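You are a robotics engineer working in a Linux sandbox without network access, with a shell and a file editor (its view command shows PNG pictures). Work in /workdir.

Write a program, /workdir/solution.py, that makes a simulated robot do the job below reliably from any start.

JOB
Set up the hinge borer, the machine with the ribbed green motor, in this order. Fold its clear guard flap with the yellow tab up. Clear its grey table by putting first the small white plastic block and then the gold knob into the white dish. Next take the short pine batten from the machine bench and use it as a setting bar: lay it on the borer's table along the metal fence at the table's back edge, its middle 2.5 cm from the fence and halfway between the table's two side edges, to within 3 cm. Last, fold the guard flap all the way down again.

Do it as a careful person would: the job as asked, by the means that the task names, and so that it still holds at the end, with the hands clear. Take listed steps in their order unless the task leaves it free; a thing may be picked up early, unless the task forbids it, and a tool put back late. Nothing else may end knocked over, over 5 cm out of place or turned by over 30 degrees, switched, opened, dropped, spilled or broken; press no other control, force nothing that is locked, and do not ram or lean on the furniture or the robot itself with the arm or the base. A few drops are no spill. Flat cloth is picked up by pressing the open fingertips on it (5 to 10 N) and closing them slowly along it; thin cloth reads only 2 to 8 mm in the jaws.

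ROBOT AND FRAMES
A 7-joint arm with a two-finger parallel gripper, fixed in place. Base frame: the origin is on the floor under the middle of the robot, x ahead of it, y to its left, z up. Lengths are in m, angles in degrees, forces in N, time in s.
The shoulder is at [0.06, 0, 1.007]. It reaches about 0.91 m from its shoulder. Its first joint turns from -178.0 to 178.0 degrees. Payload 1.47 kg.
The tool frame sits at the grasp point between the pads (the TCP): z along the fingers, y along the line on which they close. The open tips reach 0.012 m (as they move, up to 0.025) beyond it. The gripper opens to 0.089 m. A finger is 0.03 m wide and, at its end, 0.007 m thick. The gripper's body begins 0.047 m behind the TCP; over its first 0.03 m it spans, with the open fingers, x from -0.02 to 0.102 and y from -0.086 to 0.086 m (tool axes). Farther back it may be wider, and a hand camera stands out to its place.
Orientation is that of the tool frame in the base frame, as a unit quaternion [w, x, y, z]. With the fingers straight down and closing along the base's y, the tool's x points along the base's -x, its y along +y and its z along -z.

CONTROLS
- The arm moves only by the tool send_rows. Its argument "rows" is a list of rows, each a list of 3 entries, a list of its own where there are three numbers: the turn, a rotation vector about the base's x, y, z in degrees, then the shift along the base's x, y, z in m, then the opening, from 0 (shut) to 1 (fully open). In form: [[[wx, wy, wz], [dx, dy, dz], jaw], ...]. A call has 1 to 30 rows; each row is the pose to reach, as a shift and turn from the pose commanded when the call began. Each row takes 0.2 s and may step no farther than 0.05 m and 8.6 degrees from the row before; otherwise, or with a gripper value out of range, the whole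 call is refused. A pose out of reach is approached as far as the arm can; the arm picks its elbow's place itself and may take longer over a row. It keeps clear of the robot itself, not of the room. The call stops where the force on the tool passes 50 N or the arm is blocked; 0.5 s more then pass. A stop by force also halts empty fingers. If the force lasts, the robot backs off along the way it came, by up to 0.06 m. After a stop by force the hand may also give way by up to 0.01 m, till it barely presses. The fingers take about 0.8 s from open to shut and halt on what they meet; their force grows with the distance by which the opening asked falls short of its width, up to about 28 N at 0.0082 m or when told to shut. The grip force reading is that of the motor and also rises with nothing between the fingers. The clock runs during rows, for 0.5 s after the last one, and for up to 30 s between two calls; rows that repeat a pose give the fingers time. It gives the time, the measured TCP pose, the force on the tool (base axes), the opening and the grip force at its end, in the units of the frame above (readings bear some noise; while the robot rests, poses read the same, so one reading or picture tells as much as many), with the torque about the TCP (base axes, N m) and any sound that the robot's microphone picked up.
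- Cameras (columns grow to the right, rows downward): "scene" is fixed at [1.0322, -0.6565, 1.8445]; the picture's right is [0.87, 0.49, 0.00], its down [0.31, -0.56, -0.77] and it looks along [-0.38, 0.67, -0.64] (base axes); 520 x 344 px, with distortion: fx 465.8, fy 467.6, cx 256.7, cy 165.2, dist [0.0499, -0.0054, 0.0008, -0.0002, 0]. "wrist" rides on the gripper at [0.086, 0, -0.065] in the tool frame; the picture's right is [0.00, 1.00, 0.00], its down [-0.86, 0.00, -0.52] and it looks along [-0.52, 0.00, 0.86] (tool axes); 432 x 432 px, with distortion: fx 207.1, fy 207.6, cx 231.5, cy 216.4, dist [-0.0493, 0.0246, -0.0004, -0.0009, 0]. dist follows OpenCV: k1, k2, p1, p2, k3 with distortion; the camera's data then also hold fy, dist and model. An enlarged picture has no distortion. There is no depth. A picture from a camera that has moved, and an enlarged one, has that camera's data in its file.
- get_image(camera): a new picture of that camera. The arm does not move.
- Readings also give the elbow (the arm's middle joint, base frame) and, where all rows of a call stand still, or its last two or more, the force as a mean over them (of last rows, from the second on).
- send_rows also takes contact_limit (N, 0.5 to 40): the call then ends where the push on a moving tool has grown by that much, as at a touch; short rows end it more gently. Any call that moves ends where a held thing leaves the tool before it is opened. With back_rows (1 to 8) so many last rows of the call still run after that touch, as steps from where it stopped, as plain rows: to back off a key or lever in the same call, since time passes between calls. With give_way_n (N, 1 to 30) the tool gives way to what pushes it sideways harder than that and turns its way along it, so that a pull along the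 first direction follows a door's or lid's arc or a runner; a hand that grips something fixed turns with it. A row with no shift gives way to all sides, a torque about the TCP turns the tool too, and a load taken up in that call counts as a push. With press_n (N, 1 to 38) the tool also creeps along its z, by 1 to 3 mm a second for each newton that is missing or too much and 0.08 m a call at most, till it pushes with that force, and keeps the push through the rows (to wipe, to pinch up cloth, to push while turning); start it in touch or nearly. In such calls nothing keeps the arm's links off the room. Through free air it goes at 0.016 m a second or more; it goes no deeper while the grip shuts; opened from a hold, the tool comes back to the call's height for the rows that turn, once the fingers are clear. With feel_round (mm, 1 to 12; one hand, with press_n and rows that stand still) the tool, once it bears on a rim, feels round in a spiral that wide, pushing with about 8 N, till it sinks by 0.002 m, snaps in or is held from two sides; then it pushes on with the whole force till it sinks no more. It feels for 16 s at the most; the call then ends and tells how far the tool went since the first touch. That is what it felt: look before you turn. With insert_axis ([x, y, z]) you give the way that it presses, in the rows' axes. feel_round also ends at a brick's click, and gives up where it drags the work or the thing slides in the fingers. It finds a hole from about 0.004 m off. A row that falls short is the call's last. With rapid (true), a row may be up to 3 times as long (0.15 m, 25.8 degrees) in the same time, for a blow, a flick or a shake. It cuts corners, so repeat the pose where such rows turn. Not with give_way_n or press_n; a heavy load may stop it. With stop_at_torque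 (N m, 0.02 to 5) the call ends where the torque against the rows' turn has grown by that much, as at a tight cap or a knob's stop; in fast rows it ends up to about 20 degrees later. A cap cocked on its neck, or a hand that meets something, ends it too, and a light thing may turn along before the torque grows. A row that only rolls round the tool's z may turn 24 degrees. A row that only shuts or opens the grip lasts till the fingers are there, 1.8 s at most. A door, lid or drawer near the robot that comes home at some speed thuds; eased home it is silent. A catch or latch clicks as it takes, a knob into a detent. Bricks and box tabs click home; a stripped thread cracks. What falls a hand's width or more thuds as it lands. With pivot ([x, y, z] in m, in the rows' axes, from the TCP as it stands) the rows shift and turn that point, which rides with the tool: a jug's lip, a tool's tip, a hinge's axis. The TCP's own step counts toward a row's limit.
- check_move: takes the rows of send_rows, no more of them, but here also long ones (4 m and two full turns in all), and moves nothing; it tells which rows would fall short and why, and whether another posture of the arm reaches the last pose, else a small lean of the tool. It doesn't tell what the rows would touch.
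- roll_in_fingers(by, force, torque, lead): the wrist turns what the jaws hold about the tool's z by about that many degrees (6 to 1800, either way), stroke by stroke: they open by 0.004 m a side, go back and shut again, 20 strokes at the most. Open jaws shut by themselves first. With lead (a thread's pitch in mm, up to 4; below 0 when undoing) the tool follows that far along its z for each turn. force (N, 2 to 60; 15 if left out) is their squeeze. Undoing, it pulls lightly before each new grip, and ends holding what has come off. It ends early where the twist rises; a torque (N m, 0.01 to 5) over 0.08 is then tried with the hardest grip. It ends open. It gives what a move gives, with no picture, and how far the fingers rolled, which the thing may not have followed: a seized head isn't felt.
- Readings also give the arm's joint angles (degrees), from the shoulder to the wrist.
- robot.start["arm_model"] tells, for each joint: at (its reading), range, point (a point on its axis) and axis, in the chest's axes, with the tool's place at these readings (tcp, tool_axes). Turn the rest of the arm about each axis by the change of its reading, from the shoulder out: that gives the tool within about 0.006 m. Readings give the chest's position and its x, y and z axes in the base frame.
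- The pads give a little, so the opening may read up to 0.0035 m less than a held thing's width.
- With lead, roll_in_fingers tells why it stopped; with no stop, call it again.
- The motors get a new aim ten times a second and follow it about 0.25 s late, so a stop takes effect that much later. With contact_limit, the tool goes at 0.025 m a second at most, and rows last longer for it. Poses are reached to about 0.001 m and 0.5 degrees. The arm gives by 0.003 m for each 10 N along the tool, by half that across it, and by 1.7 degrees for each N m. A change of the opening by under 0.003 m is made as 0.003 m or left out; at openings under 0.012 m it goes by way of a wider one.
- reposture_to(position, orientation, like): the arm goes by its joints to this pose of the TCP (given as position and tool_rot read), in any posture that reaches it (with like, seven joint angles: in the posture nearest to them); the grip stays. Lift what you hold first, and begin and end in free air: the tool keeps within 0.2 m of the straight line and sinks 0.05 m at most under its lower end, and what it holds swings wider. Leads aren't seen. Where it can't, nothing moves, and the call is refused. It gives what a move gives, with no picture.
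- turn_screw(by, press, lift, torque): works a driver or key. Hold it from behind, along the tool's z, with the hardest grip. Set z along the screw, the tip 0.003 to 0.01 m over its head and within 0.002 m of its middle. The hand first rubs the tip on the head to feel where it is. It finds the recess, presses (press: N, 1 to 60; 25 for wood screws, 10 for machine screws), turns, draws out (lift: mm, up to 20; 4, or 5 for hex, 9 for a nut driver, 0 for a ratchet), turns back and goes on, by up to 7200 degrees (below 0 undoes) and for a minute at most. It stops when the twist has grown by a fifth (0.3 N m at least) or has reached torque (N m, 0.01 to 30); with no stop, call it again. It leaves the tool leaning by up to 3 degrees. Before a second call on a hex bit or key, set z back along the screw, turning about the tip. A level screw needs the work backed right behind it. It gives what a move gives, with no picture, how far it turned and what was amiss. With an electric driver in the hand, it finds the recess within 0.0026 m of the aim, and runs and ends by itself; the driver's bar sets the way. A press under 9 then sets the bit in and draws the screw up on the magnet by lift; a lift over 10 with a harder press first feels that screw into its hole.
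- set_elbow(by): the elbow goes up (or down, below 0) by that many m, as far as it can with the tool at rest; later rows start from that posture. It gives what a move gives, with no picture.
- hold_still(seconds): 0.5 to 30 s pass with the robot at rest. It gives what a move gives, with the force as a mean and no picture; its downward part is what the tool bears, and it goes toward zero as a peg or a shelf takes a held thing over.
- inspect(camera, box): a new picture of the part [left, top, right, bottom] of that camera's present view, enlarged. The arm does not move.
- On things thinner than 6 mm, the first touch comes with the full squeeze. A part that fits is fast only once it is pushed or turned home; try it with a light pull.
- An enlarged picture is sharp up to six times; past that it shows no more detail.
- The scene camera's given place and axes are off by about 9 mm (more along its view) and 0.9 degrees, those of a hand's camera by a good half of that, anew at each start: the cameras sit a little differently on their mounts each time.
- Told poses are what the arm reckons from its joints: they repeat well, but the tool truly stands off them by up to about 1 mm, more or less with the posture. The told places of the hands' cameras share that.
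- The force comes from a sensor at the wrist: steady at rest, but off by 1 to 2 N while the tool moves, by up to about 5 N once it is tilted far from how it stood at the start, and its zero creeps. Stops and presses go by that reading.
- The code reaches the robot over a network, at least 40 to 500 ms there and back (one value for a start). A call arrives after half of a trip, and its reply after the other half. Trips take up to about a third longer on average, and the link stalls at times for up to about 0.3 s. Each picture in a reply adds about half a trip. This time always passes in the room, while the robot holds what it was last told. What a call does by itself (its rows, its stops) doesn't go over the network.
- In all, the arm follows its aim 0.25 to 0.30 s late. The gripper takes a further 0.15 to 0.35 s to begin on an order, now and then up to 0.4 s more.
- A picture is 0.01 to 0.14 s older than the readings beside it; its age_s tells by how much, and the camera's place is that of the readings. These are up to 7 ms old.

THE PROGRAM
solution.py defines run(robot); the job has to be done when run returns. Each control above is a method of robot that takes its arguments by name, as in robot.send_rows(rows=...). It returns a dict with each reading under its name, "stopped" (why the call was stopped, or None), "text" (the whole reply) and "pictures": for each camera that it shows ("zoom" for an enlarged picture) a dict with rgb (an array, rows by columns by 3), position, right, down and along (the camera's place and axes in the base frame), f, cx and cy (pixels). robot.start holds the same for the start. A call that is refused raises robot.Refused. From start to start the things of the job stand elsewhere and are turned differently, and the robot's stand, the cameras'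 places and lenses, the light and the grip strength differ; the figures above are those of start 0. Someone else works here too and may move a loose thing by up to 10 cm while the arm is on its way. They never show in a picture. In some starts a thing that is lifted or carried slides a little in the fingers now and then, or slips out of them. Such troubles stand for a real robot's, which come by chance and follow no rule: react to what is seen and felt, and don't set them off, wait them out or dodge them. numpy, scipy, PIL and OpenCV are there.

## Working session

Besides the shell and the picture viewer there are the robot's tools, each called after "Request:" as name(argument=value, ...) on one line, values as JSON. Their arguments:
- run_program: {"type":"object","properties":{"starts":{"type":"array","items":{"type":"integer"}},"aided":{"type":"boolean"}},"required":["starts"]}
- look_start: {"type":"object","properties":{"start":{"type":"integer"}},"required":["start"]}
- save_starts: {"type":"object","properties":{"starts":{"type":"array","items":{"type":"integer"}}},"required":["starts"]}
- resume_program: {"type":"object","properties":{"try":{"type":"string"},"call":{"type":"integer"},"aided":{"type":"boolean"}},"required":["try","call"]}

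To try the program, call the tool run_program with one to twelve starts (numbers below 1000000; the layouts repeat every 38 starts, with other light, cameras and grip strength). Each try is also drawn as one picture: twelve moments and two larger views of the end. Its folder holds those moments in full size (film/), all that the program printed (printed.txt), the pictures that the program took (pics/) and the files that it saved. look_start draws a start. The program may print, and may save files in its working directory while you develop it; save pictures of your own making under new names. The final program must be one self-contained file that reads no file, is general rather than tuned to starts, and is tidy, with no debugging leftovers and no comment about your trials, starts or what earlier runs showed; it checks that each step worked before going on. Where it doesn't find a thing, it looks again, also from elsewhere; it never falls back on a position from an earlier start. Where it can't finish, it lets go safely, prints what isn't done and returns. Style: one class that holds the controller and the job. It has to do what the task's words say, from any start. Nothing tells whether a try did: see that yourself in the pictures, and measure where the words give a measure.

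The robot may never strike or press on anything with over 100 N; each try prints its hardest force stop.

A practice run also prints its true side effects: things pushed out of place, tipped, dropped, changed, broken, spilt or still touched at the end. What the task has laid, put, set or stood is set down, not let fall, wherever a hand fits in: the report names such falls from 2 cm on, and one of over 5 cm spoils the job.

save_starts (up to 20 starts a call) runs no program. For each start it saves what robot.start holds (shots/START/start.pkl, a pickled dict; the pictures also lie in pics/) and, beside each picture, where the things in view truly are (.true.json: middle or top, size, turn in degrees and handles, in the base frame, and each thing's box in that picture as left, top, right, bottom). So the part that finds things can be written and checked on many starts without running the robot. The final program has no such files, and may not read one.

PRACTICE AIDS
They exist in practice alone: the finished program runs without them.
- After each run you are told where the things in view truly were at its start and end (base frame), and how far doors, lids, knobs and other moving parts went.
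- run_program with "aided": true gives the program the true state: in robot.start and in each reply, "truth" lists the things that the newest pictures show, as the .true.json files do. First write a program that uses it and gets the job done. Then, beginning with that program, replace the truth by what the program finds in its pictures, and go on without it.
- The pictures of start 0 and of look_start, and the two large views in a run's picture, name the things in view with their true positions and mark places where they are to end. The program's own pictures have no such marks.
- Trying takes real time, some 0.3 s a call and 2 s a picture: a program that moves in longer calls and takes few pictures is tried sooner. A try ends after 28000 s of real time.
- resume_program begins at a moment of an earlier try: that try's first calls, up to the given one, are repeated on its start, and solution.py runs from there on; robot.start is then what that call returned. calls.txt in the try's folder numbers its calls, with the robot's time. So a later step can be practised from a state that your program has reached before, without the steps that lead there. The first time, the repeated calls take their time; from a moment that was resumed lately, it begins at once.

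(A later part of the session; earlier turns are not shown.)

```bash
cd /workdir && ls -la . src dev runs | head -100 && cat src/a_head.py
```

```text
.:
total 60
drwxr-xr-x  8 agent agent  4096 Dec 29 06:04 .
drwxr-xr-x 22 root  root   4096 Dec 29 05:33 ..
drwxr-xr-x  2 agent agent  4096 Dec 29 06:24 dev
drwxr-xr-x  2 agent agent  4096 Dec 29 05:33 pics
drwxr-xr-x  9 agent agent  4096 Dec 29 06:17 runs
drwxr-xr-x 40 agent agent  4096 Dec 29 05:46 shots
-rw-r--r--  1 agent agent 26676 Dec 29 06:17 solution.py
drwxr-xr-x  2 agent agent  4096 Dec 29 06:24 src
drwxr-xr-x  3 agent agent  4096 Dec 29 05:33 start0

dev:
total 12164
drwxr-xr-x 2 agent agent    4096 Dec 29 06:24 .
drwxr-xr-x 8 agent agent    4096 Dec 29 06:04 ..
-rw-r--r-- 1 agent agent    1690 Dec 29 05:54 ba1.py
-rw-r--r-- 1 agent agent    3287 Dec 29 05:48 base.py
-rw-r--r-- 1 agent agent    1254 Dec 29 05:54 cam.py
-rw-r--r-- 1 agent agent    3325 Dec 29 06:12 dbg.py
-rw-r--r-- 1 agent agent     601 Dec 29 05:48 e1.py
-rw-r--r-- 1 agent agent     176 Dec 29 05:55 e14.npy
-rw-r--r-- 1 agent agent     824 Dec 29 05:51 e2.py
-rw-r--r-- 1 agent agent     790 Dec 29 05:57 e3.py
-rw-r--r-- 1 agent agent    2308 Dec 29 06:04 e4.py
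-rw-r--r-- 1 agent agent    1173 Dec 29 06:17 e5.py
-rw-r--r-- 1 agent agent    4300 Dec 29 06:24 fake.py
-rw-r--r-- 1 agent agent    3727 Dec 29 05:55 fit1.py
-rw-r--r-- 1 agent agent    1522 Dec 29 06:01 kin.py
-rw-r--r-- 1 agent agent     780 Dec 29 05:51 kin0.py
-rw-r--r-- 1 agent agent 3483301 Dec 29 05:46 m0.png
-rw-r--r-- 1 agent agent 3417721 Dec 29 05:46 m12.png
-rw-r--r-- 1 agent agent 3509329 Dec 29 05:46 m24.png
-rw-r--r-- 1 agent agent  574203 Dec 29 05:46 m36.png
-rw-r--r-- 1 agent agent     482 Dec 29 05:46 mont.py
-rw-r--r-- 1 agent agent     704 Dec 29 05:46 ov.py
-rw-r--r-- 1 agent agent    1185 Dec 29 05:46 ov2.py
-rw-r--r-- 1 agent agent    1873 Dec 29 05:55 ovl.py
-rw-r--r-- 1 agent agent     507 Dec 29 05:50 sheet.py
-rw-r--r-- 1 agent agent 1366952 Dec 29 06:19 t.png
-rw-r--r-- 1 agent agent     241 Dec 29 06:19 t.py

runs:
total 36
drwxr-xr-x 9 agent agent 4096 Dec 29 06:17 .
drwxr-xr-x 8 agent agent 4096 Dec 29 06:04 ..
drwxr-xr-x 3 agent agent 4096 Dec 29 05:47 003_start1
drwxr-xr-x 4 agent agent 4096 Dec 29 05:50 004_start26
drwxr-xr-x 4 agent agent 4096 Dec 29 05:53 005_start14
drwxr-xr-x 4 agent agent 4096 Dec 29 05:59 006_start15
drwxr-xr-x 4 agent agent 4096 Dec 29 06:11 007_start15
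drwxr-xr-x 4 agent agent 4096 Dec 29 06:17 008_start16
drwxr-xr-x 4 agent agent 4096 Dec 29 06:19 009_start36

src:
total 64
drwxr-xr-x 2 agent agent  4096 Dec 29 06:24 .
drwxr-xr-x 8 agent agent  4096 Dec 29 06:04 ..
-rw-r--r-- 1 agent agent  9035 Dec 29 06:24 a_head.py
-rw-r--r-- 1 agent agent 15787 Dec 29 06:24 c_motion.py
-rw-r--r-- 1 agent agent 26005 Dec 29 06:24 e_job.py
"""Set up the hinge borer: guard up, clear the table, lay the setting bar, guard down.

All planning is done in the borer's frame: x points from the operator to the fence, y runs
along the fence to the left, z is the height over the floor, and the spindle stands at y = 0.
Where that frame lies, and where the loose things are, is found in the pictures.
"""
from itertools import product

import cv2
import numpy as np
from scipy.ndimage import map_coordinates
from scipy.optimize import least_squares
from scipy.spatial.transform import Rotation

# ---- The workshop, as boxes (x0, x1, y0, y1, z0, z1) in the borer's frame ----
BENCH_Z, TABLE_Z, FENCE_X = 0.88, 0.94, 0.100
FIXTURES = {
    "bench": (-0.258, 0.47, -2.0, 0.423, 0.70, BENCH_Z),
    "table": (-0.177, FENCE_X, -0.29, 0.29, 0.925, TABLE_Z),
    "foot": (-0.165, 0.36, -0.28, 0.28, 0.88, 0.925),
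    "fence": (FENCE_X, 0.128, -0.29, 0.29, 0.925, 0.965),
    "stop": (0.046, FENCE_X, 0.200, 0.225, 0.94, 0.965),
    "head": (0.018, 0.20, -0.069, 0.069, 1.093, 1.18),
    "spindle": (0.0605, 0.0955, -0.0175, 0.0175, 1.018, 1.095),
    "motor": (0.020, 0.14, -0.06, 0.06, 1.18, 1.40),
    "columns": (0.20, 0.32, -0.15, 0.15, 0.925, 1.52),
    "hood": (0.135, 0.26, 0.01, 0.17, 0.925, 1.035),
    "switch box": (0.143, 0.23, -0.277, -0.163, 0.925, 1.082),
    "switch": (0.115, 0.143, -0.22, -0.19, 0.99, 1.02),
    "feed lever": (-0.06, 0.28, -0.19, -0.12, 1.42, 1.65),
    "black case": (-0.225, -0.10, 0.31, 0.39, 0.88, 0.985),
    "drill foot": (-0.09, 0.30, -0.75, -0.51, 0.88, 0.916),
    "drill table": (-0.057, 0.16, -0.81, -0.46, 1.028, 1.05),
    "drill fence": (0.045, 0.125, -0.81, -0.46, 1.05, 1.09),
    "drill quill": (0.0, 0.32, -0.68, -0.58, 1.05, 1.32),
    "drill guard": (-0.10, 0.02, -0.70, -0.56, 1.23, 1.29),
    "drill head": (-0.05, 0.45, -0.73, -0.54, 1.31, 1.60),
    "wall": (0.46, 0.60, -2.0, 1.0, 0.0, 2.5),
    "side wall": (-1.5, 0.60, 0.50, 0.70, 0.0, 2.5),
}
HINGE = np.array([0.012, 0.0, 1.105])       # the guard turns about y through this point
GUARD_UP = 100.0
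GUARD_PARTS = {"guard": (0.010, 0.014, -0.06, 0.06, 1.047, 1.105),      # as it hangs down
               "tab": (-0.009, 0.031, -0.025, 0.025, 1.047, 1.055)}
TAB_GRIP = np.array([-0.002, 0.0, 1.051])
SIZES = {"block": (0.020, 0.042, 0.020), "knob": (0.026, 0.026, 0.025),
         "dish": (0.110, 0.110, 0.024), "batten": (0.290, 0.034, 0.028)}
BLOCK_BULK = 0.002                          # the block is a wedge: its bulk lies this far to its high side
DISH_FLOOR = BENCH_Z + 0.005
TOPS = ("table", "bench")
LEAST_GAP = 0.002
ACROSS = 1.5
BATTEN_GOAL = np.array([FENCE_X - 0.025, 0.0])

# ---- The robot ----
FULL_OPEN = 0.089
# Spheres (link, x, y, z, radius) round the arm as it stands straight up, in the chest's axes.
ARM_SPHERES = np.array([
    (1, 0.06, 0.075, 0.0, 0.055), (1, 0.06, 0.07, 0.09, 0.055), (1, 0.06, 0.0, 0.12, 0.05),
    (1, 0.06, 0.0, 0.19, 0.05), (2, 0.1125, 0.01, 0.293, 0.055), (3, 0.1125, -0.07, 0.293, 0.052),
    (3, 0.075, -0.07, 0.345, 0.05), (3, 0.04, -0.06, 0.39, 0.05), (3, 0.035, 0.0, 0.40, 0.048),
    (3, 0.035, 0.0, 0.45, 0.045), (4, 0.035, -0.005, 0.495, 0.045), (4, 0.035, -0.055, 0.54, 0.04),
    (4, 0.035, -0.065, 0.59, 0.04), (4, 0.035, -0.06, 0.6355, 0.045), (5, 0.035, 0.0, 0.6355, 0.047),
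    (5, 0.0, 0.0, 0.635, 0.047), (5, -0.041, 0.0, 0.625, 0.047), (5, -0.015, 0.0, 0.675, 0.042),
    (5, -0.041, 0.0, 0.68, 0.04)])
# Spheres (x, y, z, radius) round the arm's column and the camera mast, in the chest's axes.
COLUMN_SPHERES = np.array([(0.06, 0.0, z, 0.068) for z in (0.0, -0.07, -0.14, -0.21)])
MAST_SPHERES = np.array([(-0.10, 0.18, z, 0.05) for z in np.arange(-0.25, 0.42, 0.05)]
                        + [(-0.08, 0.17, 0.47, 0.11)])
# The hand's rigid parts in the tool frame: centre, half size, turn about y.
HAND_PARTS = [((0.0, 0.0, -0.0585), (0.024, 0.051, 0.0115), 0), ((0.0, 0.0, -0.0925), (0.031, 0.051, 0.0225), 0),
              ((0.0, 0.0, -0.1325), (0.037, 0.047, 0.0175), 0),
              ((0.0, -0.008, -0.165), (0.037, 0.045, 0.015), 0), ((-0.044, 0.0, -0.098), (0.011, 0.018, 0.018), 0),
              ((0.091, 0.0, -0.083), (0.012, 0.012, 0.012), -31), ((0.058, 0.0, -0.106), (0.027, 0.005, 0.005), -33)]
AHEAD, LEFT, UP = np.eye(3)


def turn(axis, degrees):
    """Rotation matrix about the axis 'x', 'y' or 'z'."""
    return Rotation.from_euler(axis, degrees, degrees=True).as_matrix()


def aim(heading, pitch, roll=0.0):
    """Tool axes: fingers `pitch` off straight down towards `heading`; camera ahead at roll 0."""
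    return turn("z", heading) @ turn("y", -pitch) @ np.diag([1.0, -1.0, -1.0]) @ turn("z", roll)


def unit(vectors):
    return vectors / (np.linalg.norm(vectors, axis=-1, keepdims=True) + 1e-12)


def box(bounds):
    """Centre, axes and half size of an upright box."""
    low, high = np.array(bounds[::2]), np.array(bounds[1::2])
    return (low + high) / 2, np.eye(3), (high - low) / 2


def stack(boxes):
    return tuple(np.array(part, float) for part in zip(*boxes))


def point_gaps(points, boxes):
    """Distances from points (..., 3) to each of the stacked boxes: (..., boxes)."""
    centres, axes, halves = boxes
    local = points.reshape(-1, 3) @ axes.transpose(1, 0, 2).reshape(3, -1)
    local = local.reshape(points.shape[:-1] + centres.shape) - np.einsum("bi,bij->bj", centres, axes)
    return np.linalg.norm(np.maximum(np.abs(local) - halves, 0.0), axis=-1)


def box_gaps(a, b):
    """Widest separating gap between the boxes of two stacks, pair by pair; below 0 they overlap."""
    (centre_a, axes_a, half_a), (centre_b, axes_b, half_b) = a, b
    r = axes_a.transpose(0, 2, 1) @ axes_b
    t = np.einsum("ki,kij->kj", centre_b - centre_a, axes_a)
    s, n1, n2 = np.abs(r), [1, 2, 0], [2, 0, 1]
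    face_a = np.abs(t) - half_a - np.einsum("kij,kj->ki", s, half_b)
    face_b = np.abs(np.einsum("ki,kij->kj", t, r)) - half_b - np.einsum("ki,kij->kj", half_a, s)
    edge = (np.abs(t[:, n2, None] * r[:, n1] - t[:, n1, None] * r[:, n2])
            - half_a[:, n1, None] * s[:, n2] - half_a[:, n2, None] * s[:, n1]
            - half_b[:, None, n1] * s[:, :, n2] - half_b[:, None, n2] * s[:, :, n1])
    edge = np.where(s < 0.999, edge / np.sqrt(np.maximum(1 - r * r, 1e-3)), -1.0)
    return np.maximum(np.maximum(face_a.max(1), face_b.max(1)), edge.max((1, 2)))


def sample_path(path, step=0.01, degrees=5.0):
    """Positions and axes along straight legs through the poses of a path, both ends included."""
    places, axes = [np.asarray(path[0][0], float)[None]], [path[0][1][None]]
    for (p0, r0), (p1, r1) in zip(path, path[1:]):
        swing = Rotation.from_matrix(r1 @ r0.T).as_rotvec()
        count = np.ceil(max(np.linalg.norm(np.subtract(p1, p0)) / step, np.degrees(np.linalg.norm(swing)) / degrees, 1))
        share = np.arange(1, count + 1)[:, None] / count
        places.append(p0 + share * np.subtract(p1, p0))
        axes.append(Rotation.from_rotvec(share * swing).as_matrix() @ r0)
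    return np.concatenate(places), np.concatenate(axes)


def corners(shape):
    centre, axes, half = shape
    return centre + (np.array(list(product((-1, 1), repeat=3))) * half) @ axes.T


def moved(pose, shift):
    return pose[0] + shift, pose[1]


def heading_of(axes):
    return np.degrees(np.arctan2(axes[1, 0], axes[0, 0]))


def wrap(degrees, period=360):
    return (degrees + period / 2) % period - period / 2


def tightness(gap):
    """The cost of passing an obstacle by this gap."""
    return 3.0 * (1 - min(gap, 0.015) / 0.015) ** 2


def top_at(point, margin=0.0):
    """The height of the top under a point, or None within `margin` of an edge or off the bench."""
    for name in TOPS:
        x0, x1, y0, y1, _, z = FIXTURES[name]
        inside = min(point[0] - x0, point[1] - y0, y1 - point[1])
        if inside > 0 and point[0] < x1:
            return z if inside >= margin else None
    return None


def tip_reach(width):
    """How far the fingertips stand beyond the TCP at this opening."""
    return np.sqrt(0.055 ** 2 - (width / 2 - 0.008) ** 2) - 0.0295


def hand_boxes(width):
    """The hand at this opening, as boxes in the tool frame."""
    boxes = [(centre, turn("y", angle), half) for centre, half, angle in HAND_PARTS]
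    tip, y = tip_reach(width), width / 2
    knuckle = np.array([np.interp(width, (0, 0.049, 0.089), values)
                        for values in ((0.046, 0.067, 0.080), (-0.040, -0.050, -0.068))])
    link = knuckle - (y + 0.011, tip - 0.043)
    middle = knuckle - link / 2
    for side in (1, -1):
        boxes += [((0, side * (y + 0.0035), tip - 0.02), np.eye(3), (0.015, 0.0035, 0.02)),
                  ((0, side * (y + 0.010), tip - 0.022), np.eye(3), (0.009, 0.004, 0.016)),
                  ((0, side * (y + 0.010), tip - 0.046), np.eye(3), (0.015, 0.009, 0.009)),
                  ((0, side * middle[0], middle[1]), turn("x", side * np.degrees(np.arctan2(link[1], link[0]))),
                   (0.009, np.linalg.norm(link) / 2 + 0.004, 0.007))]
    return boxes
```

```bash
cd /workdir && cat src/c_motion.py
```

```text
class BorerSetup:
    """The controller and the job."""

    def __init__(self, robot):
        self.robot = robot
        self.reading = robot.start
        self.random = np.random.default_rng(0)
        self.origin, self.axes = np.zeros(3), np.eye(3)     # the borer's frame in the base frame
        self.width = FULL_OPEN                              # the opening last asked for
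        self.guard = 0.0                                    # the guard's angle
        self.things = {}                                    # name: (centre, axes) as last seen
        self.last_seen = {}                                 # name: where to look for it first
        self.held = None                                    # (name, centre, axes) in the tool frame
        self.mount = np.zeros(6)                            # the hand camera's mounting error
        self.read_arm_model()

    # ---------------------------------------------------------------- the arm's kinematics

    def read_arm_model(self):
        """Turn the told arm back to its zero posture."""
        model = self.robot.start["arm_model"]
        self.chest = np.array(self.robot.start["chest position"])
        self.limits = np.array(model["range"])
        rotation, shift = np.eye(3), np.zeros(3)
        self.joints = []
        for angle, point, axis in zip(model["at"], model["point"], model["axis"]):
            point, axis = rotation @ point + shift, unit(rotation @ axis)
            self.joints.append((point, axis, np.cross(np.eye(3), axis)))
            back = Rotation.from_rotvec(-angle * axis, degrees=True).as_matrix()
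            rotation, shift = back @ rotation, back @ (shift - point) + point
        self.zero_tool = (rotation @ model["tcp"] + shift,
                          Rotation.from_matrix(rotation @ np.transpose(model["tool_axes"])).as_matrix())

    def chain(self, postures):
        """Link frames, TCP poses and Jacobians of a batch of postures, in the borer's frame."""
        angles = np.radians(postures)[:, :, None, None]
        rotation = np.broadcast_to(self.axes.T, (len(postures), 3, 3))
        shift = np.broadcast_to((self.chest - self.origin) @ self.axes, (len(postures), 3))
        links, pivots, spins = [], [], []
        for k, (point, axis, skew) in enumerate(self.joints):
            pivots.append(rotation @ point + shift)
            spins.append(rotation @ axis)
            rotation = rotation @ (np.eye(3) + np.sin(angles[:, k]) * skew + (1 - np.cos(angles[:, k])) * (skew @ skew))
            shift = pivots[-1] - rotation @ point
            links.append((rotation, shift))
        places = rotation @ self.zero_tool[0] + shift
        spins = np.stack(spins, 1)
        jacobians = np.concatenate([np.cross(spins, places[:, None] - np.stack(pivots, 1)), spins], 2)
        return links, places, rotation @ self.zero_tool[1], jacobians.transpose(0, 2, 1)

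    def reach(self, postures, place, axes, rounds):
        """Move each posture to a tool pose by the least joint motion; also give the miss."""
        for done in range(rounds + 1):
            _, places, tools, jacobians = self.chain(postures)
            error = np.hstack([place - places, Rotation.from_matrix(axes @ tools.transpose(0, 2, 1)).as_rotvec()])
            if done == rounds:
                return postures, np.linalg.norm(error * (1, 1, 1, 0.2, 0.2, 0.2), axis=1)
            square = jacobians @ jacobians.transpose(0, 2, 1) + 2e-5 * np.eye(6)
            step = np.einsum("nij,ni->nj", jacobians, np.linalg.solve(square, error[..., None])[..., 0])
            step *= np.minimum(1.0, 0.5 / (np.abs(step).max(1, keepdims=True) + 1e-9))
            postures = postures + np.degrees(step)

    def follow(self, postures, path):
        """The postures that rows along a path lead to, and how much room the arm has on the way.

        The room is below 0 where the arm cannot go that way.
        """
        trail, alive = [], np.arange(len(postures))
        postures, room = postures.copy(), np.full(len(postures), 1.0)
        for place, axes in zip(*sample_path(path, 0.025, 8.0)):
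            if len(alive):
                moved, miss = self.reach(postures[alive], place, axes, 2)
                sound = (miss < 0.001) & (np.abs(moved - postures[alive]).max(1) < 25)
                room[alive] = np.minimum(room[alive], np.where(sound, self.arm_room(moved), -1.0))
                postures[alive] = moved
                alive = alive[room[alive] > 0]
            trail.append(postures.copy())
        return np.array(trail), room

    def plan_posture(self, path):
        """The best posture to begin a path in, with its cost; None if no posture gets through."""
        place, axes = path[0]
        local = self.origin + self.axes @ place - self.chest
        seeds = self.random.uniform((-80, -60, -100, 50, -170, -40, -170), (80, 50, 100, 150, 170, 140, 170), (90, 7))
        seeds[:, 0] += np.degrees(np.arctan2(local[1], local[0]))
        seeds[:15] = self.posture + self.random.normal(0, 15, (15, 7))
        seeds[0] = self.posture
        postures, miss = self.reach(seeds, place, axes, 22)
        postures = (postures[miss < 0.001] + 180) % 360 - 180
        if not len(postures):
            return None
        trail, room = self.follow(postures, path)
        cost = (2.0 * (1 - np.minimum(room, 0.03) / 0.03) ** 2 + np.abs(postures - self.posture).sum(1) / 600
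                + np.abs(trail[:, :, 2]).max(0) / 300 + np.abs(np.diff(trail, axis=0)).sum((0, 2)) / 1000)
        best = np.argmin(np.where(room > 0, cost, np.inf))
        return (postures[best], cost[best]) if room[best] > 0 else None

    # ---------------------------------------------------------------- clearances

    def obstacles(self, without=()):
        """Everything known to stand about, as named boxes."""
        boxes = {name: box(bounds) for name, bounds in FIXTURES.items()}
        swing = turn("y", self.guard)
        for name, bounds in GUARD_PARTS.items():
            centre, _, half = box(bounds)
            boxes[name] = (HINGE + swing @ (centre - HINGE), swing, half)
        for name, (centre, axes) in self.things.items():
            if name == "dish":
                for k in range(12):
                    spoke = turn("z", 30 * k)
                    boxes[f"dish {k}"] = (centre + spoke @ (0.0425, 0, -0.003), spoke @ turn("y", -42), (0.018, 0.014, 0.002))
            else:
                boxes[name] = (centre, axes, np.array(SIZES[name]) * ((0.43, 0.43, 0.5) if name == "knob" else 0.5))
        return {name: shape for name, shape in boxes.items() if name.rstrip("0123456789 ") not in without}

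    def hand_room(self, places, axes, width, load=None, close=(), without=()):
        """The least gap (0.03 at most) that the hand and its load keep, pose by pose.

        The hand is meant to come near the obstacles in `close`: gaps to them count tenfold.
        """
        parts = hand_boxes(width)
        if load:
            parts.append((load[1], load[2], np.array(SIZES[load[0]]) / 2))
            without = (*without, load[0])
        named = self.obstacles(without)
        world, (centres, turns, halves) = stack(named.values()), stack(parts)
        weights = np.array([10.0 if name.rstrip("0123456789 ") in close else 1.0 for name in named])
        world[2][weights > 1, :2] += 0.003
        centres = places[:, None] + np.einsum("nij,pj->npi", axes, centres)
        pose, part, other = np.nonzero(point_gaps(centres, world) < np.linalg.norm(halves, axis=1)[:, None] + 0.03)
        room = np.full(len(places), 0.03)
        if len(pose):
            gaps = box_gaps((centres[pose, part], axes[pose] @ turns[part], halves[part]),
                            tuple(item[other] for item in world))
            np.minimum.at(room, pose, gaps * weights[other])
        return room

    def path_room(self, path, width, **options):
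        return self.hand_room(*sample_path(path, 0.008, 4.0), width, **options).min()

    def arm_room(self, postures):
        """How far each posture keeps from the room, from the robot itself and from its limits."""
        links, places, tools, _ = self.chain(postures)
        spheres = np.stack([links[int(s[0])][0] @ s[1:4] + links[int(s[0])][1] for s in ARM_SPHERES]
                           + [places + tools @ p for p in ((0, 0, -0.1), (0.09, 0, -0.08), (0, 0, -0.02))], 1)
        radii = np.append(ARM_SPHERES[:, 4], (0.06, 0.025, 0.06))

        def apart(group, centres, sizes):
            span = np.linalg.norm(spheres[:, group, None] - centres, axis=-1)
            return (span - radii[group, None] - sizes).min((1, 2))

        def fixed(table):
            return (self.chest + table[:, :3] - self.origin) @ self.axes, table[:, 3]

        world = stack(self.obstacles(self.things).values())
        rooms = [(point_gaps(spheres[:, 4:19], world).min(2) - radii[4:19]).min(1) - 0.012,
                 apart(slice(0, 22), *fixed(MAST_SPHERES)) - 0.01,
                 apart(slice(10, 22), *fixed(COLUMN_SPHERES)) - 0.01,
                 apart(slice(11, 22), spheres[:, None, :4], radii[:4]) - 0.005,
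                 apart(slice(19, 22), spheres[:, None, 4:13], radii[4:13]) - 0.005,
                 (np.minimum(postures - self.limits[:, 0], self.limits[:, 1] - postures).min(1) - 6) * 0.0012,
                 np.minimum(postures[:, 3] - 33, 166 - postures[:, 3]) * 0.002]
        return np.min(rooms, axis=0)

    # ---------------------------------------------------------------- moving

    @property
    def posture(self):
        return np.array(self.reading["joint angles"], float)

    @property
    def pose(self):
        w, x, y, z = self.reading["tool_rot"]
        return ((np.array(self.reading["position"]) - self.origin) @ self.axes,
                self.axes.T @ Rotation.from_quat((x, y, z, w)).as_matrix())

    def glide(self, path, step=0.03, **options):
        """Run rows through the poses of a path; tell whether the tool got to its end."""
        places, axes = sample_path([self.pose, *path], step, min(7.0, 2 + 250 * step))
        for first in range(1, len(places), 30):
            place, tool = self.pose
            shifts = (places[first:first + 30] - place) @ self.axes.T
            swings = Rotation.from_matrix(axes[first:first + 30] @ tool.T).as_rotvec(degrees=True) @ self.axes.T
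            jaw = min(1.0, self.width / FULL_OPEN)
            self.reading = self.robot.send_rows(
                rows=[[swing.tolist(), shift.tolist(), jaw] for swing, shift in zip(swings, shifts)], **options)
            if self.reading["stopped"] or np.linalg.norm(self.pose[0] - places[first:first + 30][-1]) > 0.01:
                return False
        return True

    def set_jaws(self, width):
        """Open or shut the fingers where they stand; give the opening that they come to."""
        self.width = width
        self.reading = self.robot.send_rows(rows=[[[0, 0, 0], [0, 0, 0], min(1.0, width / FULL_OPEN)]] * 3)
        return self.reading["opening"]

    def swing_is_free(self, start, goal, hand_need, arm_need):
        """Whether the straight way in joint space between two postures is clear."""
        postures = np.linspace(start, goal, int(np.abs(goal - start).max() / 3) + 2)
        if self.arm_room(postures).min() < arm_need:
            return False
        _, places, axes, _ = self.chain(postures)
        if self.held and (places[:, 0].min() < FIXTURES["bench"][0] or places[:, 2].max() > 1.2):
            return False
        return self.path_room(list(zip(places, axes)), self.reading["opening"], load=self.held) >= hand_need

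    def find_route(self, goal):
        """Postures that lead from the present one to the goal: two trees grown until they meet."""
        ends = np.array([self.posture, goal])
        _, places, axes, _ = self.chain(ends)
        needs = (min(0.022, self.hand_room(places, axes, self.reading["opening"], self.held).min() - 0.003),
                 min(0.012, self.arm_room(ends).min() - 0.006))
        route = list(ends) if self.swing_is_free(*ends, *needs) else None
        trees = [[[ends[0]]], [[ends[1]]]]
        for attempt in range(1500):
            if route:
                break
            grown, other = trees[attempt % 2], trees[1 - attempt % 2]
            target = ends[0] + self.random.random() * (ends[1] - ends[0]) + self.random.normal(0, 20 + attempt / 20, 7)
            branch = min(grown, key=lambda way: np.linalg.norm(way[-1] - target))
            node = branch[-1] + (target - branch[-1]) * min(1.0, 30 / np.abs(target - branch[-1]).max())
            if self.swing_is_free(branch[-1], node, *needs):
                grown.append(branch + [node])
                facing = min(other, key=lambda way: np.linalg.norm(way[-1] - node))
                if self.swing_is_free(node, facing[-1], *needs):
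                    route = (grown[-1] + facing[::-1])[::1 if attempt % 2 == 0 else -1]
        if not route:
            return None
        short, at = [route[0]], 0
        while at < len(route) - 1:
            at = next(k for k in range(len(route) - 1, at, -1)
                      if k == at + 1 or self.swing_is_free(route[at], route[k], *needs))
            short.append(route[at])
        return short

    def travel(self, goal):
        """Go to a posture by the joints, in short steps that keep to the checked route."""
        for _ in range(3):
            route = self.find_route(goal)
            if route is None:
                return False
            steps = np.vstack([np.linspace(a, b, int(np.abs((b - a) * (1, 1, 1, 1, 1, 1, 0.5)).max() / 45) + 2)[1:]
                               for a, b in zip(route, route[1:])])
            _, places, axes, _ = self.chain(steps)
            for posture, place, tool in zip(steps, places, axes):
                x, y, z, w = Rotation.from_matrix(self.axes @ tool).as_quat().tolist()
                try:
                    self.reading = self.robot.reposture_to(position=(self.origin + self.axes @ place).tolist(),
                                                           orientation=[w, x, y, z], like=posture.tolist())
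                except self.robot.Refused:
                    return False
                if self.reading["stopped"] or np.abs(self.posture - posture).max() > 8:
                    break
            else:
                return True
        return False

    def choose(self, options):
        """The cheapest option that the arm can follow, as (path, posture, extra).

        Options are (cost, make); make() gives (more cost, path, extra), or None if it is blocked.
        """
        best, found = None, 0
        for cost, make in sorted(options, key=lambda option: option[0]):
            if found >= 6 or (best and cost + 0.4 > best[0]):
                break
            made = make()
            plan = made and self.plan_posture(made[1])
            if plan:
                found += 1
                if not best or cost + made[0] + plan[1] < best[0]:
                    best = (cost + made[0] + plan[1], made[1], plan[0], made[2])
        return best and best[1:]

    def can_glide(self, path, need=0.008):
        """Whether rows lead from here along a path with the arm well clear."""
        return self.follow(self.posture[None], [self.pose, *path])[1][0] > need

    def go_to_start(self, path, posture):
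        """Bring the tool to a path's first pose, in a posture from which it can follow the path."""
        room = self.path_room([self.pose, path[0]], self.reading["opening"], load=self.held)
        ends = self.hand_room(*stack([self.pose, path[0]]), self.reading["opening"], self.held).min()
        if room >= min(0.02, ends - 0.002) and self.can_glide(path, 0.02):
            return self.glide(path[:1])
        return self.travel(posture)
```

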